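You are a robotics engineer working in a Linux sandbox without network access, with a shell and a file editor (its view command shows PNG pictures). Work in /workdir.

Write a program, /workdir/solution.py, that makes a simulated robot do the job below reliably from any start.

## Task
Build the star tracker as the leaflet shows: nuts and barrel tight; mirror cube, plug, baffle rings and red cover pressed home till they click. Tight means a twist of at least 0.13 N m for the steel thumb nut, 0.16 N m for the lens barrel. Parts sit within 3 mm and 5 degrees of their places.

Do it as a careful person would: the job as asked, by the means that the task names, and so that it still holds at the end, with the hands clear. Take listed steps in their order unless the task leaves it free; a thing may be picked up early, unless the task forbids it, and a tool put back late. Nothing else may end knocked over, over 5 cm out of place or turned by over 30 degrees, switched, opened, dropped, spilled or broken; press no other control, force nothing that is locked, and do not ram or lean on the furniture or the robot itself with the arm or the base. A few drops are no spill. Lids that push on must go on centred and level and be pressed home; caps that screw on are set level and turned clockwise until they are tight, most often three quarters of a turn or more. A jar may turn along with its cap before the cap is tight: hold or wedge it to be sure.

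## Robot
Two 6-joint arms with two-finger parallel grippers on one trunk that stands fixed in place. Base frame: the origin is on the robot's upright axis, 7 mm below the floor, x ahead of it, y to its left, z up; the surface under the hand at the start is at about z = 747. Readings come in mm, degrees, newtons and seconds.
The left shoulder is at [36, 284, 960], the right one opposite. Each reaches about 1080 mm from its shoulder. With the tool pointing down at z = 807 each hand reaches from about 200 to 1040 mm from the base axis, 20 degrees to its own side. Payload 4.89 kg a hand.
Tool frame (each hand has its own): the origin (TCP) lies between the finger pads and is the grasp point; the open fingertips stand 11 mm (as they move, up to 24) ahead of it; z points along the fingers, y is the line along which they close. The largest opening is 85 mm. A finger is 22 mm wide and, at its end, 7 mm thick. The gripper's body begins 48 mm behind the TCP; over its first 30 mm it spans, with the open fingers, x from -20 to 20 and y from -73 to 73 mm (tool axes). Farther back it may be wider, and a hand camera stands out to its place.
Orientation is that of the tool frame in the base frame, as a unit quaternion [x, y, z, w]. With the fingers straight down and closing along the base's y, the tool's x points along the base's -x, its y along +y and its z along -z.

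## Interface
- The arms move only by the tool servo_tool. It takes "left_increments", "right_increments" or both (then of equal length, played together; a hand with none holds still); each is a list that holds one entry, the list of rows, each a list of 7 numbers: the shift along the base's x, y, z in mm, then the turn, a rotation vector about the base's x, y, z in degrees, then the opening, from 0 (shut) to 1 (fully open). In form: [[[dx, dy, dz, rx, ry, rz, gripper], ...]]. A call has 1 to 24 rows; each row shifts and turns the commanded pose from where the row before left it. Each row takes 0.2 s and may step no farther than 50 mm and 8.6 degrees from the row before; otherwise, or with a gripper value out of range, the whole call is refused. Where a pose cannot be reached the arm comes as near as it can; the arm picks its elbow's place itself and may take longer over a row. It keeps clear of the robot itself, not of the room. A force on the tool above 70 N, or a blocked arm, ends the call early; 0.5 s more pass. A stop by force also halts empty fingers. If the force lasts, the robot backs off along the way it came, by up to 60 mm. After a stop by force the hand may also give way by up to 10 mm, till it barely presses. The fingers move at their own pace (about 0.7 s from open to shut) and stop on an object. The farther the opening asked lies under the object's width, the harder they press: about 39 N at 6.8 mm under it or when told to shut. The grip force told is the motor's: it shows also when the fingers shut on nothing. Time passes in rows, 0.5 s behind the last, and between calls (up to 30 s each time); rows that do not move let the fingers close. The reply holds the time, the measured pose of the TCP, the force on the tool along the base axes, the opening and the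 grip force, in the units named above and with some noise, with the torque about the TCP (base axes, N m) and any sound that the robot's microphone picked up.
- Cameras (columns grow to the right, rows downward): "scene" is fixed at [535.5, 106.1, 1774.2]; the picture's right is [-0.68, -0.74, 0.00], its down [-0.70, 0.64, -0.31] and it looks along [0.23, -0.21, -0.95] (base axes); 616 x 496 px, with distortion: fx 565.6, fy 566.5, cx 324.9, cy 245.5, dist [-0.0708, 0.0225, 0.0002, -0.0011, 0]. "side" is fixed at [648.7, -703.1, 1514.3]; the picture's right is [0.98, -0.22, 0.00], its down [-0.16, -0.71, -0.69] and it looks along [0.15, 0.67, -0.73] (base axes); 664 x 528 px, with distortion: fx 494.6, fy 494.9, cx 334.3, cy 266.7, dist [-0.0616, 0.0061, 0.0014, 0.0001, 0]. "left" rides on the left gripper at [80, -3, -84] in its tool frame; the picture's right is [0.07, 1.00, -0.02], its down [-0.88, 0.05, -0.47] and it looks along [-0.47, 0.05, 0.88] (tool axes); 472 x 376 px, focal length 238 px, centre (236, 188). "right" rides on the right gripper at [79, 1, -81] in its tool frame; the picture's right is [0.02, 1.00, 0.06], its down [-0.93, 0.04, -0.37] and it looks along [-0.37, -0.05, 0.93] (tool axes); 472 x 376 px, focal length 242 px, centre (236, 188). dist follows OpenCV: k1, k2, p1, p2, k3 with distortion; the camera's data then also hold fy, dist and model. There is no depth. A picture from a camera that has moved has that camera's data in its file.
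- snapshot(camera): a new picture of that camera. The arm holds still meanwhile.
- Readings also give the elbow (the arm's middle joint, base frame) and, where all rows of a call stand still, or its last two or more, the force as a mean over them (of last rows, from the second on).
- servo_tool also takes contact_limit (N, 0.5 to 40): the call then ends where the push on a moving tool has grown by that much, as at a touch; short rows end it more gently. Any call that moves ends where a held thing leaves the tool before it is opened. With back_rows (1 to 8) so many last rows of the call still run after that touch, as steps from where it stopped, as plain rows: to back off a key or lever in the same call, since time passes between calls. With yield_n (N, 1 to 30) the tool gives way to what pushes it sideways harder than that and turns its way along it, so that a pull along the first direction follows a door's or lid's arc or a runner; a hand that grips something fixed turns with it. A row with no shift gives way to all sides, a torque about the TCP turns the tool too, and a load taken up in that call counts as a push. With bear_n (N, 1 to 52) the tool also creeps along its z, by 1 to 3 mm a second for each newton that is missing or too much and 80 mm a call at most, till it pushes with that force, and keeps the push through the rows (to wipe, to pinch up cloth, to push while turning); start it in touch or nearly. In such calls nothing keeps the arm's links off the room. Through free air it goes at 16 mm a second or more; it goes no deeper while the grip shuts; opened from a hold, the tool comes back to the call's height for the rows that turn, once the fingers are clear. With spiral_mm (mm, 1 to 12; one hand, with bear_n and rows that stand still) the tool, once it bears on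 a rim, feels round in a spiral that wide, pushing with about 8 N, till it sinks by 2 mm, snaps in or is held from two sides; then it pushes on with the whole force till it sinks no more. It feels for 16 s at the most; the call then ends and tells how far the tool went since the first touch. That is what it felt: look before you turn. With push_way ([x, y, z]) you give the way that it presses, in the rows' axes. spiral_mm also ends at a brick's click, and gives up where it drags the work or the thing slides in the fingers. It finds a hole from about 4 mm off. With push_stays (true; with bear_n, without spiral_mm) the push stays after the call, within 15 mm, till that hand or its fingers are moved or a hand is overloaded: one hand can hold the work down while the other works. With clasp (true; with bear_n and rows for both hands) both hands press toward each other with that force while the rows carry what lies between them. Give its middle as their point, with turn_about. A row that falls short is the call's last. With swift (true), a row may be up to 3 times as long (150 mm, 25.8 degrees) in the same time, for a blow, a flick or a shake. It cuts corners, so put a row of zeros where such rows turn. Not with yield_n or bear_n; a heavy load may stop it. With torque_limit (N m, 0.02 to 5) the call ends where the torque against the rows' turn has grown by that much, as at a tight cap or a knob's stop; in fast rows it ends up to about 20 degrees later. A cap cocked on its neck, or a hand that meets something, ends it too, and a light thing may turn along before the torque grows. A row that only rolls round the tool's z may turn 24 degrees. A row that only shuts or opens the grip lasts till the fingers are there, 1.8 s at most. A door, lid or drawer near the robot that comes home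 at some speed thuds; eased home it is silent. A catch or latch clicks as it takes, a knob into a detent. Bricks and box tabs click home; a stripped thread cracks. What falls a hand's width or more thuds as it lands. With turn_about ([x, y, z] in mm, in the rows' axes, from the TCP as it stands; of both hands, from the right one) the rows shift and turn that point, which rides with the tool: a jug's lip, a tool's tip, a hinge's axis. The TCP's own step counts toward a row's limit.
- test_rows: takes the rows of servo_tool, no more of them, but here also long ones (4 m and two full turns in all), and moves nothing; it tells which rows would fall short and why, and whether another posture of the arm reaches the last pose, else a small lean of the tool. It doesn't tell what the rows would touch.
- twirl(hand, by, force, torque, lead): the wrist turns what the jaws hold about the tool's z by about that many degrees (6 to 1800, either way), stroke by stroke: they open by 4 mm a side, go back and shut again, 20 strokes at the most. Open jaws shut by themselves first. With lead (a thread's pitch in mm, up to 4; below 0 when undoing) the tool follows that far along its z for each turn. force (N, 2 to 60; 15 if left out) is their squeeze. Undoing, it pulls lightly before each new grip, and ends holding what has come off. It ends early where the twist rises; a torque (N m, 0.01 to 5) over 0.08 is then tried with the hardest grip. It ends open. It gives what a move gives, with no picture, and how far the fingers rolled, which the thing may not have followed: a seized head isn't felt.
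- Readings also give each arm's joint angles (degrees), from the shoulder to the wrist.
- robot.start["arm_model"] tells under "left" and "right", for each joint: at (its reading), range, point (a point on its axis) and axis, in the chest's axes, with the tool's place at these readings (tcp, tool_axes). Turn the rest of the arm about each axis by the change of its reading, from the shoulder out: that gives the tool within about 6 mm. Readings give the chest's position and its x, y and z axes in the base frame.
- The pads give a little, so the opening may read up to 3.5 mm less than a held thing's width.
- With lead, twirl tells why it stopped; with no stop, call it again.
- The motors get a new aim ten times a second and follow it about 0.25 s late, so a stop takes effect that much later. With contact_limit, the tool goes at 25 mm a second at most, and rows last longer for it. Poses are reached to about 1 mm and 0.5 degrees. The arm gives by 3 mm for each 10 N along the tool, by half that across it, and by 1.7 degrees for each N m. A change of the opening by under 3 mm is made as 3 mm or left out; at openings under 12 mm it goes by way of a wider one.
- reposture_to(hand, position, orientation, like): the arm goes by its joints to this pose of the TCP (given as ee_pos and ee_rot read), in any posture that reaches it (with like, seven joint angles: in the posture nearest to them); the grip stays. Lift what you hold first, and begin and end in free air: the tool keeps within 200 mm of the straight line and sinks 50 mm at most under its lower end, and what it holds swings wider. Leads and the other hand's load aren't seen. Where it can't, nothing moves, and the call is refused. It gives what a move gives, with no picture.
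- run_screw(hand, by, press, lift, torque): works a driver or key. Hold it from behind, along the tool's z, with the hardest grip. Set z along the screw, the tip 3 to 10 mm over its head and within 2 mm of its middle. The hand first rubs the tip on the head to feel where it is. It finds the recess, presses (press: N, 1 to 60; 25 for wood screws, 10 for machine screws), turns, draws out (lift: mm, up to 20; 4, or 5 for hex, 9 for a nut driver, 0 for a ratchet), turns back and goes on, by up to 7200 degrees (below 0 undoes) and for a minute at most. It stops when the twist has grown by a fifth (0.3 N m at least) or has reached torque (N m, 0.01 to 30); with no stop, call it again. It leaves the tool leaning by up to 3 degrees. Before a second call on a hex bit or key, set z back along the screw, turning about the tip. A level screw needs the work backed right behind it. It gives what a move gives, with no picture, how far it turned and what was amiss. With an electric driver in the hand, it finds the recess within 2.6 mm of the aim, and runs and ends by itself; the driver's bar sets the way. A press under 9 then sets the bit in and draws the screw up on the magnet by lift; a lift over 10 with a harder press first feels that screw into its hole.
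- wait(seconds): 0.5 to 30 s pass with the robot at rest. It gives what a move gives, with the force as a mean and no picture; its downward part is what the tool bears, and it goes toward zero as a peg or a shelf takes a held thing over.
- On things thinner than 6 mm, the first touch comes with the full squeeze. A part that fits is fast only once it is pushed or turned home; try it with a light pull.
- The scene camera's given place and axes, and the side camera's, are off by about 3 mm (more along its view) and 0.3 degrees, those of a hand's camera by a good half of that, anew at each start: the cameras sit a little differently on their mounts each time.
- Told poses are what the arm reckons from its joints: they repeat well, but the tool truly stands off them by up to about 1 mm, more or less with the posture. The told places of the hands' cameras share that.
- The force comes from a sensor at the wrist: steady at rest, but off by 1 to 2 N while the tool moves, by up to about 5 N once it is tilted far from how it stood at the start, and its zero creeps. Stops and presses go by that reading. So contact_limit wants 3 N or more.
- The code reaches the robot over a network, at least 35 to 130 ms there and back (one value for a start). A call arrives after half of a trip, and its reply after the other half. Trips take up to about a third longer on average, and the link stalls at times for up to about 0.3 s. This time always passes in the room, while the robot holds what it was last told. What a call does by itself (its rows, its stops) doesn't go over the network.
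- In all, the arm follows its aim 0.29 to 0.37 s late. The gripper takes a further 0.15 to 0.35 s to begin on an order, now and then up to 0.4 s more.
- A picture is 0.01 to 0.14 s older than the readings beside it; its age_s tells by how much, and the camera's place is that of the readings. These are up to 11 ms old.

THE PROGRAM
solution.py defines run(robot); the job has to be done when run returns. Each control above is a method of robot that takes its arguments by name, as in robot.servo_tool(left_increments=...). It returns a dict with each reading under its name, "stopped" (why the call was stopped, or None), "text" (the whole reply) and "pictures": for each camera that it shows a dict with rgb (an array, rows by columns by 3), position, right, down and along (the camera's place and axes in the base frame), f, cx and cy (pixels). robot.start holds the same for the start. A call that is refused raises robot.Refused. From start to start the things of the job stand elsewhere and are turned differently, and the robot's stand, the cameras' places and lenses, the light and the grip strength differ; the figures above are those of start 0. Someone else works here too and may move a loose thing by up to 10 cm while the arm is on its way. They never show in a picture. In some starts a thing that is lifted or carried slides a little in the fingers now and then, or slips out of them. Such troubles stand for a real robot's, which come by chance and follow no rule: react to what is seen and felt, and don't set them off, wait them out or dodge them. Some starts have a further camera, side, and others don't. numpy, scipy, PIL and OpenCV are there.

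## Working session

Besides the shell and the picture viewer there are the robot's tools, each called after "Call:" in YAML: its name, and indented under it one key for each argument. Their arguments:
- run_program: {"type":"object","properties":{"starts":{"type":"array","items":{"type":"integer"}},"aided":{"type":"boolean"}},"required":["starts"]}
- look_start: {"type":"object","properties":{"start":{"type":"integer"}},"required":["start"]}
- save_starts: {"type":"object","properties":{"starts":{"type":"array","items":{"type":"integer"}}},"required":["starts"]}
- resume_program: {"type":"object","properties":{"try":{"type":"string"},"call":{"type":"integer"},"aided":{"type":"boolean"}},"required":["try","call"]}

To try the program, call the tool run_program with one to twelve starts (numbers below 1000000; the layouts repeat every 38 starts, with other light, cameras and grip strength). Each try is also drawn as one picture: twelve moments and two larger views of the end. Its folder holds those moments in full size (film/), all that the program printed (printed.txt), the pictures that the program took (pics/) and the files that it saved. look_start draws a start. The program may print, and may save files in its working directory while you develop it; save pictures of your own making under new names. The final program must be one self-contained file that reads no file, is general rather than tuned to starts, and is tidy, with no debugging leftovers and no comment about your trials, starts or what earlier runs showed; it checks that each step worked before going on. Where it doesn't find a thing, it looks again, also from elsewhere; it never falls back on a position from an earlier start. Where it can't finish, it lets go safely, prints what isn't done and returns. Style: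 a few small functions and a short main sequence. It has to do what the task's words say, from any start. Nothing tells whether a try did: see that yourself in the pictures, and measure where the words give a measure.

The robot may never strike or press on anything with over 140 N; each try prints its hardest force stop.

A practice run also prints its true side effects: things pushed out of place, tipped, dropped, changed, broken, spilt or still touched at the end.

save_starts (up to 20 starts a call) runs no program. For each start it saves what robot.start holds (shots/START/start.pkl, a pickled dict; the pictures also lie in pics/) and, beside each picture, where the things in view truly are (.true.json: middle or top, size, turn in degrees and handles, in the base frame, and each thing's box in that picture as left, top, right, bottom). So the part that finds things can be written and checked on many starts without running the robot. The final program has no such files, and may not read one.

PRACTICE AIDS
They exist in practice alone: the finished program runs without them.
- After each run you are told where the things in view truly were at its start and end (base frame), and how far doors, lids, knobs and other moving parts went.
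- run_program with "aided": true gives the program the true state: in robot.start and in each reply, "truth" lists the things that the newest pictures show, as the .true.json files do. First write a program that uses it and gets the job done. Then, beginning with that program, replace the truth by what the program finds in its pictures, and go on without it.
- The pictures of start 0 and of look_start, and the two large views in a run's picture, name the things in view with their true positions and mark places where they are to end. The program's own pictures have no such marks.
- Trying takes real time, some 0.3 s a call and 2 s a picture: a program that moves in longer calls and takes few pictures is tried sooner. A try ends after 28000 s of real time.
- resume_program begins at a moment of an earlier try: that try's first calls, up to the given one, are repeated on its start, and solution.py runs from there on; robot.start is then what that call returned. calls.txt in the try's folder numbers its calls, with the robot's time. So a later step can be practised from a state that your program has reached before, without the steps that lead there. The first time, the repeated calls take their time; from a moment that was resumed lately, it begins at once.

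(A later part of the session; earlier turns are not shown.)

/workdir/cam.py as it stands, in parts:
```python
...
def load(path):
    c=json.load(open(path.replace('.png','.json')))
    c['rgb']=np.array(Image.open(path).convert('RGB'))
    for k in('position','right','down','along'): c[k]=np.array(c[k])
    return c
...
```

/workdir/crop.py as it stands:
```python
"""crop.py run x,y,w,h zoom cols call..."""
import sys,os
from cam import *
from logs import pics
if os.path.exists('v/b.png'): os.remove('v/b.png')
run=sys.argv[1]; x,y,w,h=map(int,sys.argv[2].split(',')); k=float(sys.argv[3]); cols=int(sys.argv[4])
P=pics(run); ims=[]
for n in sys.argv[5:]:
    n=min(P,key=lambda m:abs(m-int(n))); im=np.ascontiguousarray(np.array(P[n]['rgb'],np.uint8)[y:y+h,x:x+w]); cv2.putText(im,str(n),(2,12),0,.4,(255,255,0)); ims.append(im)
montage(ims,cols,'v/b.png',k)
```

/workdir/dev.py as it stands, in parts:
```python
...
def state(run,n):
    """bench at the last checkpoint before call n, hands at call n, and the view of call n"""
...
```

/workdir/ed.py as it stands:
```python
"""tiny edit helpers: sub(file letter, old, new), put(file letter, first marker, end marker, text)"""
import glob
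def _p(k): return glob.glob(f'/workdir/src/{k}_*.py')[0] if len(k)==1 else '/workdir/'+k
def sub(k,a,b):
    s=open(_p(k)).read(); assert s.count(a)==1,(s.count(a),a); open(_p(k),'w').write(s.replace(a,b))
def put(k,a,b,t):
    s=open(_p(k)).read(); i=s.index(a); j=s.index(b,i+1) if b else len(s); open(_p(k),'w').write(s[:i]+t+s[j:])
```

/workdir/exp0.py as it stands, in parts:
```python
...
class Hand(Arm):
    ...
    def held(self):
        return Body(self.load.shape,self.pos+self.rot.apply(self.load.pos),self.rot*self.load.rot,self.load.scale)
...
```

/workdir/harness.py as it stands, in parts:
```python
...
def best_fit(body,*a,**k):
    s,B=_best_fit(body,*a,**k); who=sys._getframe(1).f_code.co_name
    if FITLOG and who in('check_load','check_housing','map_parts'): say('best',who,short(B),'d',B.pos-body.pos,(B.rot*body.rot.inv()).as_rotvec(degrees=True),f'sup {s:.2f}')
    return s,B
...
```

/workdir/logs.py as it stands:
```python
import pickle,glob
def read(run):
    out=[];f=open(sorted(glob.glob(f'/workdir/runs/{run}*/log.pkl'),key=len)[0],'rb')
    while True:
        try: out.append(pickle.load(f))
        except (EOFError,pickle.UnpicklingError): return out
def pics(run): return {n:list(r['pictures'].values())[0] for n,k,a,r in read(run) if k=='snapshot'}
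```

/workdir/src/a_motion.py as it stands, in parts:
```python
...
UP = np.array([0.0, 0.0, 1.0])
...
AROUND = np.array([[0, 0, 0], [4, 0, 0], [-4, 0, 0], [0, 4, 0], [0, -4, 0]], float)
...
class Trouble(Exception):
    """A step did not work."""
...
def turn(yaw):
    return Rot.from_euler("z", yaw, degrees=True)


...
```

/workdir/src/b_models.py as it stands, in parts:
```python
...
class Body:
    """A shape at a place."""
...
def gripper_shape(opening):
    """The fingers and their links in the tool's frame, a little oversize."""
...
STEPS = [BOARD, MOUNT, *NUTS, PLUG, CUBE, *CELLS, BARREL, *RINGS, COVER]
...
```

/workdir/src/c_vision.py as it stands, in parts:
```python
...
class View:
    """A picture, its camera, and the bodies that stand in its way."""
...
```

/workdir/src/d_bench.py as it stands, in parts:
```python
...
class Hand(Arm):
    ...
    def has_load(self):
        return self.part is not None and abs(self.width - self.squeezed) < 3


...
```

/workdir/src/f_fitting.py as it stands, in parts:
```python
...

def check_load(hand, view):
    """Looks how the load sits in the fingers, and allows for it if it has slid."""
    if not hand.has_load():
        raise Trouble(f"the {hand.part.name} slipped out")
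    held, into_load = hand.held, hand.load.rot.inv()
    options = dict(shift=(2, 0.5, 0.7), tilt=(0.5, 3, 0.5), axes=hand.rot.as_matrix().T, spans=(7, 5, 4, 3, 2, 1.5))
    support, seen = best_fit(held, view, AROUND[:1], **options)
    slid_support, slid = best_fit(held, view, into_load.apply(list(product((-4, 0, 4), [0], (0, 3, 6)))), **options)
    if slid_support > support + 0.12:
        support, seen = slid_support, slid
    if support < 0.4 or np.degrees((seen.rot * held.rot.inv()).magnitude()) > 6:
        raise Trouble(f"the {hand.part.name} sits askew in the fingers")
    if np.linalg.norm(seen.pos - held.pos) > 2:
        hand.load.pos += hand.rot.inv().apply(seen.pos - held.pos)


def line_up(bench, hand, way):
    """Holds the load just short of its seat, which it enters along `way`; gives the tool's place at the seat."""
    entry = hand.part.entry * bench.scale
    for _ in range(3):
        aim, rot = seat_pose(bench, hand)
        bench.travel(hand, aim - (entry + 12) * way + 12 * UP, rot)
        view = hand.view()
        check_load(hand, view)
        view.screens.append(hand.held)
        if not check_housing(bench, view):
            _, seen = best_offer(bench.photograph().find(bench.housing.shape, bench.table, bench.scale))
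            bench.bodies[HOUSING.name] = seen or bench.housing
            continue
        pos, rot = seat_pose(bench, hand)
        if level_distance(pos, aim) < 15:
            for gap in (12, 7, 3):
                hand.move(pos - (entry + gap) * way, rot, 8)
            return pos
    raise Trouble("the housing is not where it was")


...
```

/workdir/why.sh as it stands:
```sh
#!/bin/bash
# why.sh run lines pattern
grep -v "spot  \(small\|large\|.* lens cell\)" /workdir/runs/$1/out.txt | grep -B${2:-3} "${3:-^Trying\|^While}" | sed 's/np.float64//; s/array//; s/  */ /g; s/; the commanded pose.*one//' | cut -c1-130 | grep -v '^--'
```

```bash
cd /workdir && for s in 4 7 15 18 31 3 6 9 11 12 13; do echo "== $s"; sed -n '/===== far thumb/,/===== plug/p' runs/016_start$s/out.txt | grep -E 'check_load|line_up|press |press_home|Trying' | head -12 | sed 's/np.float64//; s/array//; s/  */ /g' | cut -c1-125; done 2>&1 | head -110
```

```text
== 4
[92 219s] best check_load [797.9 -13.9 816.7]/-1.1 d [ 0. 0.3 -0. ] [-0.1 0.4 -0. ] sup 0.94
[92 219s] best check_load [797.9 -13.9 816.7]/-1.1 d [ 0. 0.3 -0. ] [-0.1 0.4 -0. ] sup 0.94
[95 223s] line_up l[796.7 -14.1 831.5]w16.3 [-0. -0. -1.] -> [797.1 -13.6 814.8] 
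[97 226s] press l[797.2 -14. 818.1]w16.3 8 -> [-3.2 1.8 7.6] [-0.08, -0.13, 0.02]
[137 317s] press_home l[796.8 -14.8 835.4]w16.0 far thumb nut -> -0.88 
[146 330s] best check_load [727.8 -12.3 816.7]/-1.4 d [0.4 0.1 0. ] [-0. 0.4 -0. ] sup 0.81
[146 330s] best check_load [732.1 -12.4 811.2]/-1.4 d [ 4.6 -0.1 -5.6] [ 0. 1.7 -0. ] sup 0.97
[149 333s] line_up l[722. -12.4 836. ]w16.3 [-0. -0. -1.] -> [722.2 -12.2 819.9] 
[151 337s] press l[722.3 -12.7 827.1]w16.3 8 -> [-2.9 1.4 8.3] [-0.06, -0.14, 0.01]
[215 493s] press_home l[722.4 -17.2 831.3]w16.0 near thumb nut -> -5.58 
Trying again: the near thumb nut is not home
Trying again: the near thumb nut is out of reach
== 7
[92 228s] best check_load [767.1 33.2 831. ]/-0.7 d [-0.1 -0. -0. ] [ 0. -0.4 -0. ] sup 0.68
[92 228s] best check_load [769.2 33.1 828.5]/-0.7 d [ 2. -0.2 -2.5] [ 0. -1.2 -0. ] sup 0.75
[95 232s] line_up l[766.5 34.4 844.7]w17.3 [-0. -0. -1.] -> [767.4 34.1 828.1] 
[97 235s] press l[767.3 34.3 833.7]w17.3 8 -> [-1.5 3.2 8.8] [0.15, 0.11, -0.01]
[145 345s] press_home l[767.9 34.1 850. ]w16.0 far thumb nut -> -0.42 
[154 360s] best check_load [696.3 34.6 830.9]/-0.5 d [ 1.2 -0.2 0.2] [ 0. -0.2 0. ] sup 0.59
[154 360s] best check_load [699.9 34.6 825.2]/-0.5 d [ 4.9 -0.2 -5.6] [ 0. -0.3 0. ] sup 0.72
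[157 364s] line_up l[690.2 34.4 849.8]w17.3 [-0. -0. -1.] -> [690.6 34.9 833.4] 
[159 367s] press l[690.4 34.2 841.6]w17.3 8 -> [-1.1 0.3 8.4] [0.12, 0.13, 0.04]
[160 372s] press l[687.2 32.8 833.7]w17.3 10 {'spiral_mm': 3} -> [ 0.5 -0.4 1.3] [0.03, 0.05, 0.01]
[224 543s] press_home l[687.2 28.5 845.2]w16.0 near thumb nut -> -5.32 
Trying again: the near thumb nut is not home
== 15
[115 257s] best check_load [800.4 -35.7 828. ]/-14.9 d [ 0.5 -0.3 0.1] [ 0.2 0.3 -0. ] sup 0.75
[115 257s] best check_load [803.3 -36.6 824.9]/-14.9 d [ 3.4 -1.1 -3. ] [-0.1 -0.6 0. ] sup 0.84
[118 261s] line_up l[800.9 -35. 842.4]w17.9 [-0. -0. -1.] -> [801.2 -35.8 825.6] 
[120 265s] press l[801. -35.2 829.9]w17.9 8 -> [-1.5 1.2 7.6] [-0.07, 0.07, -0.01]
[164 364s] press_home l[801.4 -34. 847.4]w15.7 far thumb nut -> -0.39 
[173 378s] best check_load [727.5 -16.9 827.9]/-14.9 d [ 0.5 -0.2 0.1] [-0.2 -0.8 0. ] sup 0.61
[173 378s] best check_load [732. -18.3 822. ]/-14.9 d [ 5. -1.5 -5.8] [0. 0.1 0. ] sup 0.75
[176 381s] line_up l[722.7 -14.7 848.5]w17.9 [-0. -0. -1.] -> [722.5 -15. 830.9] 
[178 384s] press l[722. -14.7 838.7]w17.9 8 -> [-1.8 1. 7.6] [0.03, 0.0, 0.01]
[242 538s] press_home l[721.3 -19.4 843.2]w16.0 near thumb nut -> -5.49 
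Trying again: the near thumb nut is not home
Trying again: the fingers missed the near thumb nut
== 18
[136 370s] best check_load [ 792.1 -147.3 819.8]/-46.5 d [-0.1 0.2 -0.1] [0.1 0.1 0. ] sup 0.77
[136 370s] best check_load [ 795.4 -150.9 814.3]/-46.5 d [ 3.1 -3.3 -5.5] [-0.7 -0.7 -0. ] sup 0.83
[139 374s] line_up r[ 792.8 -148.1 832.1]w16.6 [-0. -0. -1.] -> [ 792.7 -148.6 816.7] 
[141 378s] press r[ 792.6 -148.5 821.2]w16.6 8 -> [-3. -3.3 8.8] [-0.09, 0.14, 0.08]
[185 483s] press_home r[ 791.8 -147.8 838.3]w15.7 far thumb nut -> -0.64 
[194 497s] best check_load [742.9 -96.3 819.8]/-46.7 d [ 0.2 -0.1 0. ] [-0.5 -0.4 0. ] sup 0.63
[194 497s] best check_load [745.8 -99.2 814.1]/-46.7 d [ 3. -3.1 -5.6] [-0.4 -0.3 0. ] sup 0.77
[197 501s] line_up r[739.7 -92.5 838.5]w16.6 [-0. -0. -1.] -> [739.5 -92.4 822.2] 
[199 504s] press r[739.6 -92.5 830.1]w16.6 8 -> [-2. -0.5 7.2] [-0.03, -0.06, 0.02]
[263 653s] press_home r[736.5 -96. 834.3]w16.0 near thumb nut -> -5.04 
Trying again: the near thumb nut is not home
Trying again: the near thumb nut is out of reach
== 31
[117 305s] best check_load [ 728.2 -183.7 827.5]/-0.3 d [ 0.3 -0. 0. ] [-0. 0.3 0. ] sup 0.68
[117 305s] best check_load [ 728.8 -183.7 827.1]/-0.3 d [ 0.9 0. -0.4] [-0. 0.5 0. ] sup 0.71
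[120 309s] line_up l[ 728.9 -183.3 842.9]w17.2 [-0. -0. -1.] -> [ 729.1 -183.6 825.6] 
[122 313s] press l[ 729.3 -183. 830.3]w17.2 8 -> [-0.5 2.7 7.5] [0.11, 0.05, -0.04]
[166 417s] press_home l[ 729.4 -182.3 848. ]w16.4 far thumb nut -> -0.22 
[175 431s] best check_load [ 654.9 -178.7 828. ]/-3.8 d [0.9 0.1 0.1] [-0. 0.6 -0. ] sup 0.55
[175 431s] best check_load [ 657.5 -179.1 825. ]/-3.8 d [ 3.6 -0.3 -3. ] [-0. -0.3 0. ] sup 0.71
[178 435s] line_up l[ 650.6 -177.7 845. ]w17.2 [-0. -0. -1.] -> [ 650.5 -177. 828. ] 
[180 438s] press l[ 650.4 -177.9 838.3]w17.2 8 -> [-0.9 1. 7.6] [0.06, 0.08, -0.01]
[181 444s] press l[ 646.5 -178.3 830.2]w17.2 10 {'spiral_mm': 3} -> [-0.1 0. 1.1] [0.04, 0.02, -0.02]
[245 596s] press_home l[ 645.5 -181.5 842.8]w16.0 near thumb nut -> -5.12 
Trying again: the near thumb nut is not home
== 3
[130 270s] best check_load [785.2 -37.6 819.7]/-1.3 d [ 0.3 0.3 -0. ] [-0.1 0.6 -0. ] sup 0.75
[130 270s] best check_load [787.7 -37.6 816.8]/-1.3 d [ 2.8 0.4 -2.9] [-0.1 -0. -0. ] sup 0.81
[133 273s] line_up l[785.1 -37.4 833.8]w16.4 [-0. -0. -1.] -> [785.3 -37.4 817.4] 
[135 277s] press l[785.2 -37.6 820.8]w16.4 8 -> [-2.1 1. 7.5] [-0.06, 0.06, 0.02]
[175 364s] press_home l[785.2 -37.4 838.8]w16.4 far thumb nut -> -0.52 
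Trying again: the near thumb nut is not where it seemed to be
[191 393s] best check_load [713.8 -34.2 820.4]/-1.2 d [ 0.5 0.3 -0. ] [-0.1 1.3 -0. ] sup 0.91
[191 393s] best check_load [713.8 -34.2 820.4]/-1.2 d [ 0.5 0.3 -0. ] [-0.1 1.3 -0. ] sup 0.91
[194 396s] line_up l[715.4 -35.1 833.8]w16.4 [-0. -0. -1.] -> [715.3 -35.6 817.4] 
[196 400s] press l[714.8 -35.5 820.6]w16.4 8 -> [-4.6 -1.1 8.2] [0.04, -0.03, 0.04]
[236 487s] press_home l[715.4 -34.9 839.2]w16.4 near thumb nut -> -0.72 
== 6
[142 333s] best check_load [801.5 -15.6 836. ]/15.2 d [ 0.6 -0.1 0. ] [-0.3 1.3 -0. ] sup 0.90
[142 333s] best check_load [804.2 -15. 833. ]/15.2 d [ 3.2 0.5 -3. ] [ 0.1 -0. 0. ] sup 0.91
[145 336s] line_up l[801.8 -15.6 849.6]w17.1 [-0. -0. -1.] -> [801.4 -16.1 833.1] 
[147 340s] press l[801.8 -16.2 836.9]w17.1 8 -> [-1.8 1.6 7.4] [-0.09, 0.08, 0.01]
[187 431s] press_home l[801.4 -16.1 854.3]w15.9 far thumb nut -> -0.32 
[196 445s] best check_load [730. -35.8 835.3]/15.3 d [0.4 0.1 0. ] [-0.1 0.4 -0. ] sup 0.82
[196 445s] best check_load [730. -35.8 835.3]/15.3 d [0.4 0.1 0. ] [-0.1 0.4 -0. ] sup 0.82
[199 448s] line_up l[730.5 -35.2 849. ]w17.7 [-0. -0. -1.] -> [730. -34.9 832.5] 
[201 452s] press l[730.2 -35.1 836.2]w17.7 8 -> [-2.9 -0.6 7.7] [-0.02, 0.11, 0.01]
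[241 543s] press_home l[730.3 -35.4 854.7]w15.9 near thumb nut -> -0.52 
== 9
[149 402s] best check_load [795.1 -18.3 837.5]/14.5 d [-0.1 -0.1 -0. ] [ 0.1 -0.3 0. ] sup 0.78
[149 402s] best check_load [797.8 -17.7 834.5]/14.5 d [ 2.6 0.5 -3. ] [ 0.4 -1.3 0. ] sup 0.84
[152 405s] line_up l[795.7 -18.3 850.2]w17.3 [-0. -0. -1.] -> [795.7 -18.2 834. ] 
[154 409s] press l[795.7 -18.7 839.2]w17.3 8 -> [-2. 1.3 6.7] [0.0, -0.03, 0.02]
[198 507s] press_home l[795.9 -18.8 856.6]w16.0 far thumb nut -> -0.56 
[207 520s] best check_load [724.2 -35.9 837.6]/13.9 d [0.3 0.2 0. ] [-0.1 0.4 0. ] sup 0.85
[207 520s] best check_load [724.2 -35.9 837.6]/13.9 d [0.3 0.2 0. ] [-0.1 0.4 0. ] sup 0.85
[210 524s] line_up l[724.1 -36.2 852.1]w17.6 [-0. -0. -1.] -> [724.3 -35.5 834.8] 
[212 528s] press l[723.6 -35.2 839.6]w17.6 8 -> [-4.8 2.6 7.6] [0.04, 0.13, 0.01]
[256 628s] press_home l[723.4 -34.8 857. ]w16.0 near thumb nut -> -0.56 
== 11
[91 210s] best check_load [802.9 -15.5 823.5]/-0.7 d [ 0.1 0. -0. ] [-0. 1. -0.] sup 0.90
[91 210s] best check_load [803.5 -15.5 823.1]/-0.7 d [ 0.7 0. -0.4] [-0. 0.4 -0. ] sup 0.90
[94 214s] line_up l[803. -15.9 836. ]w16.5 [-0. -0. -1.] -> [803.2 -15.9 820.1] 
[96 218s] press l[802.6 -15.6 825. ]w16.5 8 -> [-4. 4.1 7.6] [-0.04, 0.09, -0.01]
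[144 330s] press_home l[803.1 -15. 842. ]w16.5 far thumb nut -> -0.38 
[153 343s] best check_load [732.3 -15.6 822.4]/-0.1 d [ 0.6 -0. 0. ] [-0. 0.4 0. ] sup 0.72
[153 343s] best check_load [735. -15.5 819.5]/-0.1 d [ 3.2 0.1 -2.8] [-0. -0.8 -0. ] sup 0.72
[156 347s] line_up l[732.6 -15.7 836.2]w16.5 [-0. -0. -1.] -> [732.7 -15.6 820.3] 
[158 351s] press l[732.6 -15.8 825.2]w16.5 8 -> [-2. 1.9 7.4] [-0.14, 0.05, 0.01]
[206 461s] press_home l[732.7 -15.9 841.6]w16.5 near thumb nut -> -0.48 
```

```bash
cd /workdir && python3 - <<'E'
import glob,re,numpy as np
for d in sorted(glob.glob('runs/01[4-6]*')):
    step=''
    for l in open(d+'/out.txt'):
        if '=====' in l: step=l.split('===== ')[1][:10]
        if 'check_load' in l:
            v=re.findall(r'\[([^\]]*)\]',l); dd=np.array(v[2].split(),float); t=np.array(v[3].split(),float); s=float(l.split('sup ')[1][:4])
            if (np.linalg.norm(dd)>1.6 or s<0.55 or np.abs(t).max()>2.5) and 'thum' not in step: print(d[5:],v[0].split()[0],step,dd,t,s)
E
cat runs/016_start10/printed.txt | tail -20; ./why.sh 016_start6 4 | head -40
```

```text
014_start14 256 plug 09:59 [-0.2 -2.5 -3.2] [ 0.7 -0.   0. ] 0.77
014_start14 279 mirror cub [ 0.3  0.3 -3.9] [-0.   0.7 -0. ] 0.91
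014_start14 279 mirror cub [-1.7 -0.  -0.2] [-0.  -0.4  0. ] 0.75
014_start14 334 green lens [ 1.8 -0.1 -2.8] [-0. -2. -0.] 0.83
014_start14 461 small baff [-0.6  0.3 -5.3] [-0.   2.6  0. ] 0.64
014_start14 461 small baff [-0.8 -0.1 -0.1] [-0.  -0.3  0. ] 0.3
014_start2 256 plug 10:00 [ 0.1 -1.9 -3.7] [1.7 0.  0. ] 0.74
014_start8 336 plug 10:02 [ 0.1 -2.  -3.4] [ 0.9  0.  -0. ] 0.77
014_start8 350 plug 10:02 [ 0.  -2.1 -3.4] [ 1.2 -0.   0. ] 0.81
014_start8 364 plug 10:02 [-0.  -2.5 -3.3] [ 1. -0. -0.] 0.86
014_start8 624 red cover  [-1.9  0.3  2.4] [0.1 1.5 0. ] 0.87
015_start24 225 plug 10:22 [-0.5 -0.4 -2.7] [ 1.7 -0.5  0. ] 0.73
016_start10 49 detector b [-0.1 -0.9 -0.7] [ 2.7 -0.7  0.1] 0.9
016_start10 216 plug 10:34 [-0.5 -2.2 -2.9] [ 1.5 -0.4  0. ] 0.73
016_start10 239 mirror cub [ 1.1 -0.3 -3.2] [-0.1 -0.3  0. ] 1.0
016_start10 261 purple len [-0.3  0.1 -0.3] [ 0.9  3.  -0. ] 0.75
016_start10 261 purple len [ 2.1 -0.4 -2.8] [ 0.4  1.2 -0. ] 0.8
016_start10 281 green lens [-1.5  0.2 -0.6] [0.7 2.2 0. ] 0.68
016_start10 281 green lens [ 2.6 -0.8 -5.3] [-0.4 -1.6 -0. ] 0.81
016_start10 301 blue lens  [ 2.5 -0.6 -2.8] [0.5 1.4 0. ] 0.74
016_start11 215 plug 10:34 [ 0.1 -1.1 -2.7] [ 1.7 -0.   0.1] 0.72
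016_start11 240 mirror cub [ 2.1 -0.  -2.8] [-0.   1.6  0. ] 1.0
016_start11 263 purple len [ 0.2  0.1 -0.2] [ 0.1  2.8 -0. ] 0.78
016_start11 263 purple len [ 0.2  0.1 -0.2] [ 0.1  2.8 -0. ] 0.78
016_start11 283 green lens [ 0.1 -0.4 -0.2] [0.2 2.7 0. ] 0.67
016_start11 283 green lens [ 0.1 -0.4 -0.2] [0.2 2.7 0. ] 0.67
016_start11 323 red lens c [-0.  -0.2 -0.2] [ 0.2  2.6 -0. ] 0.67
016_start11 323 red lens c [ 4.2 -0.1 -4.4] [-0.  -3.4  0. ] 0.69
016_start11 352 lens barre [ 1.6 -0.6 -3.6] [-0.3  1.8  0. ] 0.77
016_start12 68 lens mount [ 0.9  0.2 -1.7] [ 0.2 -0.2 -0.2] 0.82
016_start12 68 lens mount [ 0.9  0.2 -1.5] [ 0.2  0.  -0.3] 0.82
016_start12 217 plug 10:34 [-0.2 -2.3 -2.9] [-0.3 -0.  -0. ] 0.71
016_start12 243 mirror cub [ 2.   0.  -3.1] [-0.  0.  0.] 1.0
016_start12 284 green lens [-0.9  0.1 -0.6] [ 0.   3.3 -0. ] 0.75
016_start12 284 green lens [ 1.  -0.1 -2.7] [ 0.  -1.1  0. ] 0.86
016_start12 304 blue lens  [ 1.5  0.3 -2.6] [-0.1 -0.3  0. ] 0.84
016_start12 440 large baff [ 1.4 -0.1 -1.1] [0.1 1.4 0. ] 0.81
016_start13 239 plug 10:35 [ 0.1 -2.3 -3. ] [ 0.5  0.  -0. ] 0.83
016_start3 58 detector b [ 0.2 -1.4 -2.4] [ 1.1 -0.1 -0.1] 0.89
016_start3 246 plug 10:35 [-0.2 -1.8 -2.9] [ 1. -0.  0.] 0.8
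016_start3 376 lens barre [ 1.3  0.2 -2.9] [ 0.2  1.5 -0. ] 0.88
016_start6 108 lens mount [-0.1 -0.5  1.1] [-0.3  1.3 -0.4] 0.31
016_start6 108 lens mount [-1.  -0.7  0.5] [-0.   0.5 -0.2] 0.42
016_start6 250 plug 10:35 [ 0.3 -1.8 -2.6] [ 1.8  0.5 -0. ] 0.71
016_start6 275 mirror cub [ 2.5  0.6 -3. ] [-0.2  0.9 -0. ] 0.75
016_start9 275 plug 10:38 [ 0.4 -2.1 -2.9] [ 0.4  0.1 -0. ] 0.78
016_start9 300 mirror cub [ 1.9  0.5 -3. ] [-0.2  1.   0. ] 0.93
Trying again: the fingers missed the red lens cell
Trying again: the red lens cell is not where it seemed to be
Trying again: the left arm fell short: stopped in row 7 (left hand): the held thing left the tool; the commanded pose is now the measured one
Trying again: the fingers missed the red lens cell
Trying again: the red lens cell is not where it seemed to be
Trying again: the red lens cell is not where it seemed to be
Trying again: the red lens cell is not where it seemed to be
Trying again: the red lens cell is not where it seemed to be
Not done: red lens cell, lens barrel, smallest baffle ring, small baffle ring, large baffle ring, largest baffle ring, red cover

[11 44s] seize housing [789.2 42.4 749.5]/90.7 left c0.5 [789.2 42.4 789.8] [ 0. 0. -89.3] o20 True {'tolerance': 7} -> l[788.7 42
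[11 44s] best map_parts [790.7 38. 747.1]/90.7 d [0. 1.1 0. ] [ 0. 0. -1.3] sup 0.92
[11 44s] survey -> {'detector board': '[928.2 205.2 751.4]/20.0', 'lens mount': '[944.4 334.8 751.4]/84.0', 'far thumb nut': '[739
[11 44s] work_place -> [764.4 -25.2 747.1]/-165.0 
Trying again: the left arm fell short: stopped in row 14 (left hand): the held thing left the tool
[78 225s] ===== lens mount 10:30:57 cpu 74
[78 225s] plan_grasp lens mount -> left c4.2 [944.4 332. 774.5] [ 0. 0. -96.] o12 True 
[80 229s] spot lens mount [944.4 332. 751.1] 15 -> 0.85 [947.5 334.6 751.1]/84.8 
[80 229s] plan_grasp lens mount -> left c3.4 [947.5 334.6 774.5] [ 0. 0. -95.2] o12 True 
Trying again: the fingers met something beside the lens mount
[86 238s] plan_grasp lens mount -> left c14.6 [947.5 334.6 787.2] [ 0. 0. -0.] o12 False 
[88 242s] spot lens mount [947.5 334.6 751.1] 15 -> 0.82 [947.7 334.6 751.1]/84.9 
[88 242s] plan_grasp lens mount -> left c14.0 [947.7 334.6 787.2] [0. 0. 0.] o12 False 
[92 248s] seize lens mount [947.7 334.6 751.1]/84.9 left c14.0 [947.7 334.6 787.2] [0. 0. 0.] o12 False -> l[947.9 334.6 786.5]w36
Trying again: the left arm fell short: stopped in row 9 (left hand): the held thing left the tool
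[101 270s] plan_grasp lens mount -> left c5.0 [944.2 377.1 774.5] [ 0. 0. 50.5] o6 True 
[105 277s] seize lens mount [944.2 377.1 751.1]/50.5 left c5.0 [944.2 377.1 774.5] [ 0. 0. 50.5] o6 True -> l[945.4 376.9 775. ]w5
[108 282s] best check_load [764.4 -23.8 836.3]/14.8 d [-0.1 -0.5 1.1] [-0.3 1.3 -0.4] sup 0.31
[108 282s] best check_load [763.5 -24. 835.7]/15.0 d [-1. -0.7 0.5] [-0. 0.5 -0.2] sup 0.42
Trying again: the lens mount sits askew in the fingers
[408 826s] press_home l[764.1 -27.1 896. ]w34.8 lens barrel -> -0.25 
[408 826s] ===== smallest baffle ring 10:41:03 cpu 87
[408 826s] plan_grasp smallest baffle ring -> right c2.4 [ 709.9 -279. 782.1] [ 0. 0. 30.] o12 True 
[412 838s] plan_grasp smallest baffle ring -> right c0.2 [ 721.4 -267.9 782.1] [ 0. 0. 15.] o12 True 
Trying again: the fingers missed the smallest baffle ring
[419 848s] plan_grasp smallest baffle ring -> right c0.1 [ 721.4 -267.9 782.1] [ 0. 0. 15.] o12 True 
Trying again: the smallest baffle ring is not where it seemed to be
```

```bash
cd /workdir && cat > t8.py <<'E'
exec(open('dev.py').read())
import re,functools
read=functools.lru_cache(2)(read)
cases=[]
for d in sorted(glob.glob('runs/01[4-6]*')):
    step='';done=set()
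    for l in open(d+'/out.txt'):
        if '=====' in l: step=re.split(r' \d\d:',l.split('===== ')[1])[0]
        if 'check_load' in l:
            v=re.findall(r'\[([^\]]*)\]',l); n=int(v[0].split()[0])
            if n in done: continue
            done.add(n)
            pos=np.array(v[1].split(),float)-np.array(v[2].split(),float); yaw=float(l.split(']/')[1].split()[0])
            b,h,view=state(d[5:],n); part=next(p for p in STEPS if p.name==step)
            cases.append((d[5:],n,STEPS.index(part),pos,yaw,b.scale,h.pos,h.rot,h.width,view.picture,view.trim))
pickle.dump(cases,open('inhand.pkl','wb')); print(len(cases))
E
python3 t8.py
cat > t9.py <<'E'
exec(open('dev.py').read())
cases=pickle.load(open('inhand.pkl','rb')); R={}
for run_,n,i,pos,yaw,s,hp,hr,w,pic,trim in cases:
    part=STEPS[i]; view=View(pic,trim.copy(),[Body(gripper_shape(w),hp,hr)]); held=Body(part.shape,pos,turn(yaw),s)
    o=dict(shift=(0,0.5,2),tilt=(0.5,2,0.5),scale=0.02,axes=hr.as_matrix().T,spans=(7,5,4,3,2,1.5))
    sup,seen=best_fit(held,view,np.outer((0,-3,-6,-9),UP),**o)
    R.setdefault(part.name.split()[-1],[]).append((seen.pos[2]-pos[2],np.degrees((seen.rot*held.rot.inv()).magnitude()),sup,100*(seen.scale/s-1)))
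    x=R[part.name.split()[-1]][-1]
    if abs(x[0])>1.8 or x[1]>4 or sup<0.5: print(run_,n,part.name,np.round(x,2))
for k,v in R.items():
    v=np.array(v); print(k,len(v),'dz',np.percentile(v[:,0],[0,50,100]),'tilt',np.percentile(v[:,1],[50,100]),'sup',100*np.percentile(v[:,2],[0,50]),'scale',np.percentile(v[:,3],[0,50,100]))
E
python3 t9.py
```

```text
202
014_start14 279 mirror cube [-3.4  0.8  1.  -1.2]
014_start14 461 small baffle ring [-5.1  1.1  0.8 -1.8]
015_start24 225 plug [-1.9  1.5  0.7 -0.6]
016_start10 239 mirror cube [-1.9  0.5  1.  -1.3]
016_start10 281 green lens cell [-2.1  0.4  0.8 -0.7]
016_start18 194 near thumb nut [-9.1  1.2  0.7  0.6]
016_start6 108 lens mount [-0.9  0.7  0.4  2.2]
board 19 dz [-1.6  0.   1.1] tilt [0.3 0.9] sup [83.1 92.5] scale [-1.1 -0.1  1.2]
mount 19 dz [-0.9  0.3  1.5] tilt [0.5 1. ] sup [44.4 80.3] scale [-1.6 -0.7  2.2]
nut 43 dz [-9.1  0.2  1. ] tilt [0.6 1.6] sup [61.3 77.4] scale [-1.1 -0.   1.7]
plug 16 dz [-1.9 -0.4  0.1] tilt [1.5 3. ] sup [62.7 74.2] scale [-1.1 -0.8 -0.2]
cube 11 dz [-3.4  0.1  1. ] tilt [0.6 1.8] sup [78.6 96.9] scale [-1.4 -1.1  0.3]
cell 39 dz [-2.1  0.1  1.2] tilt [0.3 2.1] sup [69.  83.6] scale [-2.3 -0.8  0.5]
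barrel 9 dz [-0.8 -0.2  1.5] tilt [0.7 1. ] sup [74.1 78.8] scale [-1.5 -0.4  0.1]
ring 37 dz [-5.1  0.4  1.6] tilt [0.6 1.4] sup [67.6 81.5] scale [-2.3 -0.5  0.4]
cover 9 dz [-0.4  0.2  0.7] tilt [0.3 1.4] sup [73.  85.5] scale [-1.3 -0.3  0.9]
```

```bash
cd /workdir && grep -c "left the tool" runs/01[1-6]*/out.txt | grep -v ":0"; python3 - <<'E'
import glob,numpy as np
from logs import read
np.set_printoptions(precision=0,suppress=True)
for d in sorted(glob.glob('runs/01[1-6]*')):
    if 'left the tool' not in open(d+'/out.txt').read(): continue
    L=[x for x in read(d[5:]) if x[1]!='snapshot']; steps=[(int(l.split()[0][1:]),l.split('===== ')[1][:12]) for l in open(d+'/out.txt') if '=====' in l]
    for i,(n,k,a,r) in enumerate(L):
        if 'left the tool' in (r.get('stopped') or ''):
            h='left' if 'left_increments' in a else 'right'
            j=max(j for j in range(i) if L[j][3][h+'_gripper_force']<5)+1
            print(d[5:],n,[s for c,s in steps if c<n][-1],'from',np.array(L[j][3][h+'_ee_pos']),'at',np.array(r[h+'_ee_pos']),'dt %.1f'%(r['clock']-L[j][3]['clock']),r['stopped'][:18],len(a[h+'_increments'][0]),r.get('heard'))
E
sed -n '/===== red lens/,$p' runs/016_start10/out.txt | grep -v "spot  \(purple\|green\|blue\)" | sed 's/  */ /g' | cut -c1-140 | head -50
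```

```text
runs/012_start0/out.txt:1
runs/012_start5/out.txt:1
runs/014_start14/out.txt:1
runs/014_start31/out.txt:1
runs/016_start10/out.txt:1
runs/016_start15/out.txt:1
runs/016_start18/out.txt:5
runs/016_start31/out.txt:2
runs/016_start6/out.txt:2
012_start0 416 smallest baf from [743. -38. 891.] at [744. -38. 893.] dt 0.8 stopped in row 2 ( 3 None
012_start5 442 small baffle from [764. -23. 901.] at [764. -23. 913.] dt 1.0 stopped in row 3 ( 3 None
014_start14 463 small baffle from [ 895. -441.  769.] at [774.  40. 788.] dt 10.3 stopped in row 13  13 None
014_start31 96 lens mount 0 from [927. 223. 761.] at [866. 114. 796.] dt 3.5 stopped in row 7 ( 20 None
016_start10 336 red lens cel from [765.  80. 785.] at [736. -28. 825.] dt 3.3 stopped in row 7 ( 13 None
016_start15 193 near thumb n from [721. -20. 828.] at [721. -20. 828.] dt 1.5 stopped in row 2 ( 16 None
016_start18 11 set_up 10:25 from [ 937. -276.  772.] at [ 936. -276.  792.] dt 16.8 stopped in row 3 ( 3 None
016_start18 97 lens mount 1 from [978. 119. 775.] at [939. 276. 790.] dt 4.6 stopped in row 13  13 None
016_start18 206 near thumb n from [736. -96. 819.] at [736. -95. 819.] dt 1.7 stopped in row 3 ( 16 None
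016_start18 222 near thumb n from [736. -95. 819.] at [736. -95. 819.] dt 1.1 stopped in row 2 ( 16 None
016_start18 258 near thumb n from [736. -95. 819.] at [736. -95. 819.] dt 1.2 stopped in row 3 ( 16 None
016_start31 200 near thumb n from [ 646. -182.  827.] at [ 646. -182.  827.] dt 1.8 stopped in row 3 ( 16 None
016_start31 232 near thumb n from [ 646. -182.  827.] at [ 645. -182.  828.] dt 1.2 stopped in row 3 ( 16 None
016_start6 13 set_up 10:24 from [789.  42. 790.] at [768. -16. 809.] dt 20.7 stopped in row 14  18 None
016_start6 94 lens mount 1 from [948. 335. 786.] at [948. 422. 806.] dt 3.7 stopped in row 9 ( 15 None
[312 667s] ===== red lens cell 10:37:38 cpu 50
[312 667s] plan_grasp red lens cell -> left c0.0 [834.2 145. 785. ] [ 0. 0. -15.] o12 True 
[314 671s] spot red lens cell [834.2 145. 754.9] 15 -> 0.83 [834.4 145.1 754.9]/-0.0 
[314 671s] plan_grasp red lens cell -> left c0.0 [834.4 145.1 785. ] [ 0. 0. -15.] o12 True 
Trying again: the fingers missed the red lens cell
[321 681s] plan_grasp red lens cell -> left c0.0 [834.4 145.1 785. ] [ 0. 0. -15.] o12 True 
[323 683s] spot red lens cell [834.4 145.1 754.9] 15 -> 0.06 [844.3 160. 754.9]/-0.0 
Trying again: the red lens cell is not where it seemed to be
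[328 692s] survey -> {'red lens cell': '[767.2 81. 754.9]/0.0'}
[328 692s] plan_grasp red lens cell -> left c2.1 [767.2 81. 785. ] [ 0. 0. -15.] o12 True 
[330 699s] spot red lens cell [767.2 81. 754.9] 15 -> 0.81 [764.6 79.4 754.9]/-0.0 
[330 699s] plan_grasp red lens cell -> left c0.0 [764.6 79.4 785. ] [ 0. 0. -15.] o12 True 
[334 705s] seize red lens cell [764.6 79.4 754.9]/-15.2 left c0.0 [764.6 79.4 785. ] [ 0. 0. -15.] o12 True -> l[764.6 79.8 784.8]w34.3 
Trying again: the left arm fell short: stopped in row 7 (left hand): the held thing left the tool; the commanded pose is now the measured on
[342 719s] survey -> {'red lens cell': '[748.2 -37.8 754.9]/0.0'}
[342 719s] plan_grasp red lens cell -> right c2.4 [748.2 -37.8 785. ] [ 0. 0. 45.] o12 True 
[345 727s] spot red lens cell [748.2 -37.8 754.9] 15 -> 0.46 [753.6 -34.6 754.9]/-0.0 
[345 727s] plan_grasp red lens cell -> right c0.2 [753.6 -34.6 785. ] [ 0. 0. 30.] o12 True 
Trying again: the fingers missed the red lens cell
[352 736s] plan_grasp red lens cell -> right c0.1 [753.6 -34.6 785. ] [ 0. 0. 30.] o12 True 
[354 738s] spot red lens cell [753.6 -34.6 754.9] 15 -> 0.21 [763.9 -37.9 754.9]/0.0 
Trying again: the red lens cell is not where it seemed to be
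[360 749s] survey -> {'red lens cell': '[767.6 -32.4 754.9]/0.0'}
[360 749s] plan_grasp red lens cell -> right c2.1 [767.6 -32.4 785. ] [ 0. 0. 15.] o12 True 
[363 756s] spot red lens cell [767.6 -32.4 754.9] 15 -> 0.25 [774. -34.3 754.9]/0.0 
Trying again: the red lens cell is not where it seemed to be
[369 767s] survey -> {'red lens cell': '[1056.1 -350.1 750.6]/0.0'}
[369 767s] plan_grasp red lens cell -> right c51.0 [1053.2 -350.9 783.2] [ 5.7 -21.3 -165. ] o12 False 
[372 775s] spot red lens cell [1056.1 -350.1 750.6] 15 -> 0.30 [1072.1 -348.2 750.6]/0.0 
Trying again: the red lens cell is not where it seemed to be
[378 786s] survey -> {'red lens cell': '[1090. -357.3 750.6]/0.0'}
[378 786s] plan_grasp red lens cell -> right c53.0 [1083.1 -359.2 783.1] [ 8.3 -30.9 -165. ] o12 False 
[381 794s] spot red lens cell [1090. -357.3 750.6] 15 -> 0.38 [1098.6 -351.8 750.6]/0.0 
Trying again: the red lens cell is not where it seemed to be
[384 798s] ===== park 10:38:45 cpu 52
Not done: red lens cell, lens barrel, smallest baffle ring, small baffle ring, large baffle ring, largest baffle ring, red cover
```

```bash
cd /workdir && python3 crop.py 016_start10 0,0,472,376 1 3 345 354 363
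```

```text
(no output)
```

View /workdir/v/b.png

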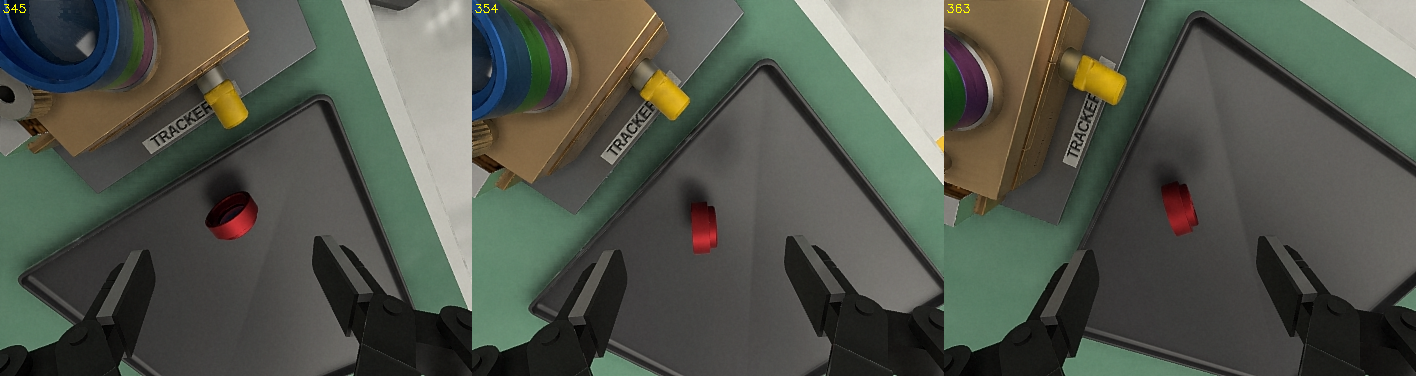

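```bash
cd /workdir && python3 - <<'E'
from ed import *
put('f','def check_load','def line_up','''def check_load(hand, view):
    """Looks how the load sits in the fingers, and allows for it if it has slid down."""
    if not hand.has_load():
        raise Trouble(f"the {hand.part.name} slipped out")
    held = hand.held
    options = dict(shift=(0, 0.5, 2), tilt=(0.5, 2, 0.5), scale=0.02, axes=hand.rot.as_matrix().T,
                   spans=(7, 5, 4, 3, 2, 1.5))
    support, seen = best_fit(held, view, AROUND[:1], **options)
    slid_support, slid = best_fit(held, view, np.outer((-3, -6), UP), **options)
    if slid_support > support + 0.15:
        support, seen = slid_support, slid
    slide = held.pos[2] - seen.pos[2]
    if support < 0.5 or slide < -2.5 or np.degrees((seen.rot * held.rot.inv()).magnitude()) > 6:
        raise Trouble(f"the {hand.part.name} sits askew in the fingers")
    if slide > 2.2:
        hand.load.pos[2] += slide


''')
sub('t9.py',"sup,seen=best_fit(held,view,np.outer((0,-3,-6,-9),UP),**o)","sup,seen=best_fit(held,view,AROUND[:1],**o); s2,seen2=best_fit(held,view,np.outer((-3,-6),UP),**o)\n    if s2>sup+0.05: print('  alt',run_,n,part.name,round(sup,2),round(s2,2),seen2.pos[2]-pos[2])\n    if s2>sup+0.15: sup,seen=s2,seen2")
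E
python3 t9.py; sed -n '1,/===== detector/p' runs/016_start9/out.txt | sed 's/  */ /g' | grep -v "spot H.*-> 0.[0-3]" | cut -c1-150 | head -50
```

```text
  alt 014_start14 105 far thumb nut 0.68 0.73 -1.6278648896366121
014_start14 279 mirror cube [-3.4  0.8  1.  -1.2]
  alt 014_start14 354 blue lens cell 0.85 0.9 -0.10539923726412326
  alt 014_start14 461 small baffle ring 0.45 0.82 -5.141634432516753
014_start14 461 small baffle ring [-5.1  1.1  0.8 -1.8]
  alt 014_start2 195 near thumb nut 0.69 0.77 -0.12647731750769253
  alt 014_start2 256 plug 0.63 0.72 -0.9789611073041442
  alt 014_start24 103 far thumb nut 0.74 0.83 -0.3180863175118702
  alt 014_start31 64 detector board 0.85 0.93 0.025534542582477116
  alt 014_start31 230 near thumb nut 0.52 0.7 -0.12011711984825979
  alt 014_start31 287 plug 0.64 0.7 -0.29001912950354836
  alt 015_start24 225 plug 0.64 0.7 -1.929885535954213
  alt 016_start10 91 far thumb nut 0.77 0.83 -0.06280861072900734
  alt 016_start10 281 green lens cell 0.55 0.8 -2.1482183821819945
016_start10 281 green lens cell [-2.1  0.4  0.8 -0.7]
  alt 016_start12 217 plug 0.67 0.73 -0.3116688342877296
  alt 016_start12 284 green lens cell 0.72 0.84 -1.4020328302366352
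  alt 016_start13 410 smallest baffle ring 0.8 0.85 -0.32199499337161797
  alt 016_start18 194 near thumb nut 0.53 0.7 -1.02843854886396
  alt 016_start3 58 detector board 0.74 0.87 -0.98935166673391
  alt 016_start31 175 near thumb nut 0.6 0.68 0.37160331952782144
  alt 016_start6 108 lens mount 0.33 0.44 -0.896444600740665
016_start6 108 lens mount [1.6 0.4 0.3 0.6]
  alt 016_start6 250 plug 0.57 0.63 0.009357048776337251
  alt 016_start7 52 detector board 0.9 0.96 -1.5890633969671626
  alt 016_start7 92 far thumb nut 0.67 0.72 -0.657132887631974
  alt 016_start7 154 near thumb nut 0.42 0.66 0.16641061683810676
board 19 dz [-1.4  0.   1.1] tilt [0.4 0.9] sup [74.2 92.2] scale [-1.1 -0.1  1.2]
mount 19 dz [-0.9  0.3  1.6] tilt [0.4 1. ] sup [32.7 80.3] scale [-1.6 -0.7  0.6]
nut 43 dz [-1.2  0.4  1.2] tilt [0.5 1.6] sup [60.  75.8] scale [-1.1 -0.2  1.7]
plug 16 dz [-1.4 -0.2  0.2] tilt [1.3 1.9] sup [56.9 72.2] scale [-1.2 -0.7 -0. ]
cube 11 dz [-3.4  0.3  1. ] tilt [0.4 1.5] sup [78.6 93.8] scale [-1.6 -1.2  0.3]
cell 39 dz [-2.1  0.1  1.2] tilt [0.4 2.1] sup [68.1 82.1] scale [-2.3 -0.9  0.2]
barrel 9 dz [-0.8 -0.2  1.5] tilt [0.7 1. ] sup [74.1 78.8] scale [-1.5 -0.4  0.1]
ring 37 dz [-5.1  0.4  1.6] tilt [0.5 1.4] sup [67.6 79.7] scale [-2.3 -0.5  0.4]
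cover 9 dz [-0.4  0.2  0.7] tilt [0.3 1.4] sup [73.  85.5] scale [-1.3 -0.3  0.9]
[0 0s] ===== set_up 10:25:45 cpu 0
[3 8s] survey -> {'housing': '[717.9 13.2 742. ]/-112.0'}
[3 8s] plan_grasp housing -> right c2.7 [717.9 13.2 782.4] [ 0. 0. 68.] o12 True 
[6 23s] spot H [717.9 13.2 718. ] 35 -> 0.42 [722. 28.3 718. ]/-114.2 
[6 23s] spot H [717.9 13.2 726. ] 35 -> 0.45 [718.8 23.5 726. ]/-114.4 
[6 23s] spot H [717.9 13.2 742. ] 35 -> 0.53 [716.9 28.7 742. ]/-113.9 
[6 23s] spot H [717.9 13.2 750. ] 35 -> 0.55 [714.1 24.6 750. ]/-114.8 
[6 23s] spot H [717.9 13.2 758. ] 35 -> 0.40 [715. 15.7 758. ]/-113.9 
[6 23s] fit take_housing [714.7 25.7 749.2]/-114.5 d [ 0.6 1.1 -0.8] [0. 0. 0.2] sup 0.53 
Trying again: the housing is not where it seemed to be
[12 46s] survey -> {'housing': '[718.1 13.4 742. ]/-112.0'}
[12 46s] plan_grasp housing -> right c2.7 [718.1 13.4 782.4] [ 0. 0. 68.] o12 True 
[15 60s] spot H [718.1 13.4 718. ] 35 -> 0.40 [721.8 28.2 718. ]/-114.2 
[15 60s] spot H [718.1 13.4 726. ] 35 -> 0.46 [719. 23.9 726. ]/-114.4 
[15 60s] spot H [718.1 13.4 742. ] 35 -> 0.48 [716.1 29. 742. ]/-114.6 
[15 60s] spot H [718.1 13.4 750. ] 35 -> 0.57 [714.3 24.8 750. ]/-114.8 
[15 60s] spot H [718.1 13.4 758. ] 35 -> 0.41 [715.2 15.8 758. ]/-113.9 
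[15 60s] fit take_housing [714.6 25.4 749.6]/-114.6 d [ 0.3 0.6 -0.4] [0. 0. 0.1] sup 0.54 
Trying again: the housing is not where it seemed to be
[21 82s] survey -> {'housing': '[718.1 13.4 742. ]/-112.0'}
[21 82s] plan_grasp housing -> right c2.7 [718.1 13.4 782.4] [ 0. 0. 68.] o12 True 
[24 97s] spot H [718.1 13.4 718. ] 35 -> 0.42 [722.4 28.4 718. ]/-114.3 
[24 97s] spot H [718.1 13.4 726. ] 35 -> 0.47 [719.2 23.6 726. ]/-114.5 
[24 97s] spot H [718.1 13.4 742. ] 35 -> 0.52 [717.3 28.7 742. ]/-113.9 
[24 97s] spot H [718.1 13.4 750. ] 35 -> 0.56 [714.5 24.7 750. ]/-114.7 
[24 97s] spot H [718.1 13.4 758. ] 35 -> 0.44 [715.4 15.5 758. ]/-114.0 
[24 97s] fit take_housing [714.7 25.1 749.8]/-114.6 d [ 0.2 0.4 -0.2] [0. 0. 0.1] sup 0.54 
Trying again: the housing is not where it seemed to be
[30 120s] survey -> {'housing': '[717.8 13.4 742. ]/-112.0'}
[30 120s] plan_grasp housing -> right c2.7 [717.8 13.4 782.4] [ 0. 0. 68.] o12 True 
[33 135s] spot H [717.8 13.4 718. ] 35 -> 0.40 [721.6 28.3 718. ]/-114.4 
[33 135s] spot H [717.8 13.4 726. ] 35 -> 0.46 [718.9 23.7 726. ]/-114.4 
[33 135s] spot H [717.8 13.4 742. ] 35 -> 0.47 [716.3 29. 742. ]/-114.4 
[33 135s] spot H [717.8 13.4 750. ] 35 -> 0.55 [714.2 24.6 750. ]/-114.7 
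[33 135s] spot H [717.8 13.4 758. ] 35 -> 0.43 [715.1 15.7 758. ]/-113.9 
[33 135s] fit take_housing [714.3 25.1 749.9]/-114.5 d [ 0.2 0.5 -0.1] [0. 0. 0.1] sup 0.58 
[33 135s] plan_grasp housing -> right c0.3 [714.3 25.1 790.2] [ 0. 0. 65.5] o12 True 
[38 157s] seize housing [714.3 25.1 749.9]/-114.5 right c0.3 [714.3 25.1 790.2] [ 0. 0. 65.5] o20 True {'tolerance': 7} -> r[714.3 25.7 791. ]w54.4 
[38 157s] best map_parts [716.3 12.8 747.8]/-114.0 d [-1.4 0.2 0. ] [ 0. 0. -2.] sup 0.94
[38 157s] survey -> {'detector board': '[870. 210.6 752.1]/48.0', 'lens mount': '[840.9 377. 752.1]/88.0', 'far thumb nut': '[690.1 198. 752.1]/0.0', 
[38 157s] work_place -> [764.4 -25.2 747.8]/-165.0 
[43 182s] set_down r[764. -24.8 820.3]w67.2 [764.4 -25.2 747.8] -> 
Trying again: the housing is not where it was set down
[51 196s] survey -> {'housing': '[760.3 -22.8 747.8]/-164.0'}
[51 196s] plan_grasp housing -> right c2.1 [760.3 -22.8 788.3] [ 0. 0. 16.] o12 True 
[54 211s] spot H [760.3 -22.8 739.8] 35 -> 0.52 [768.1 -21.9 739.8]/-164.9 
[54 211s] spot H [760.3 -22.8 747.8] 35 -> 0.52 [767.8 -22.3 747.8]/-164.8 
[54 211s] spot H [760.3 -22.8 755.8] 35 -> 0.44 [756.9 -22.7 755.8]/-165.0 
[54 211s] fit take_housing [767.8 -21.7 744.1]/-165.2 d [-0.3 0.2 4.3] [ 0. 0. -0.3] sup 0.93 
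[54 211s] plan_grasp housing -> right c0.0 [767.8 -21.7 784.6] [ 0. 0. 14.8] o12 True 
```

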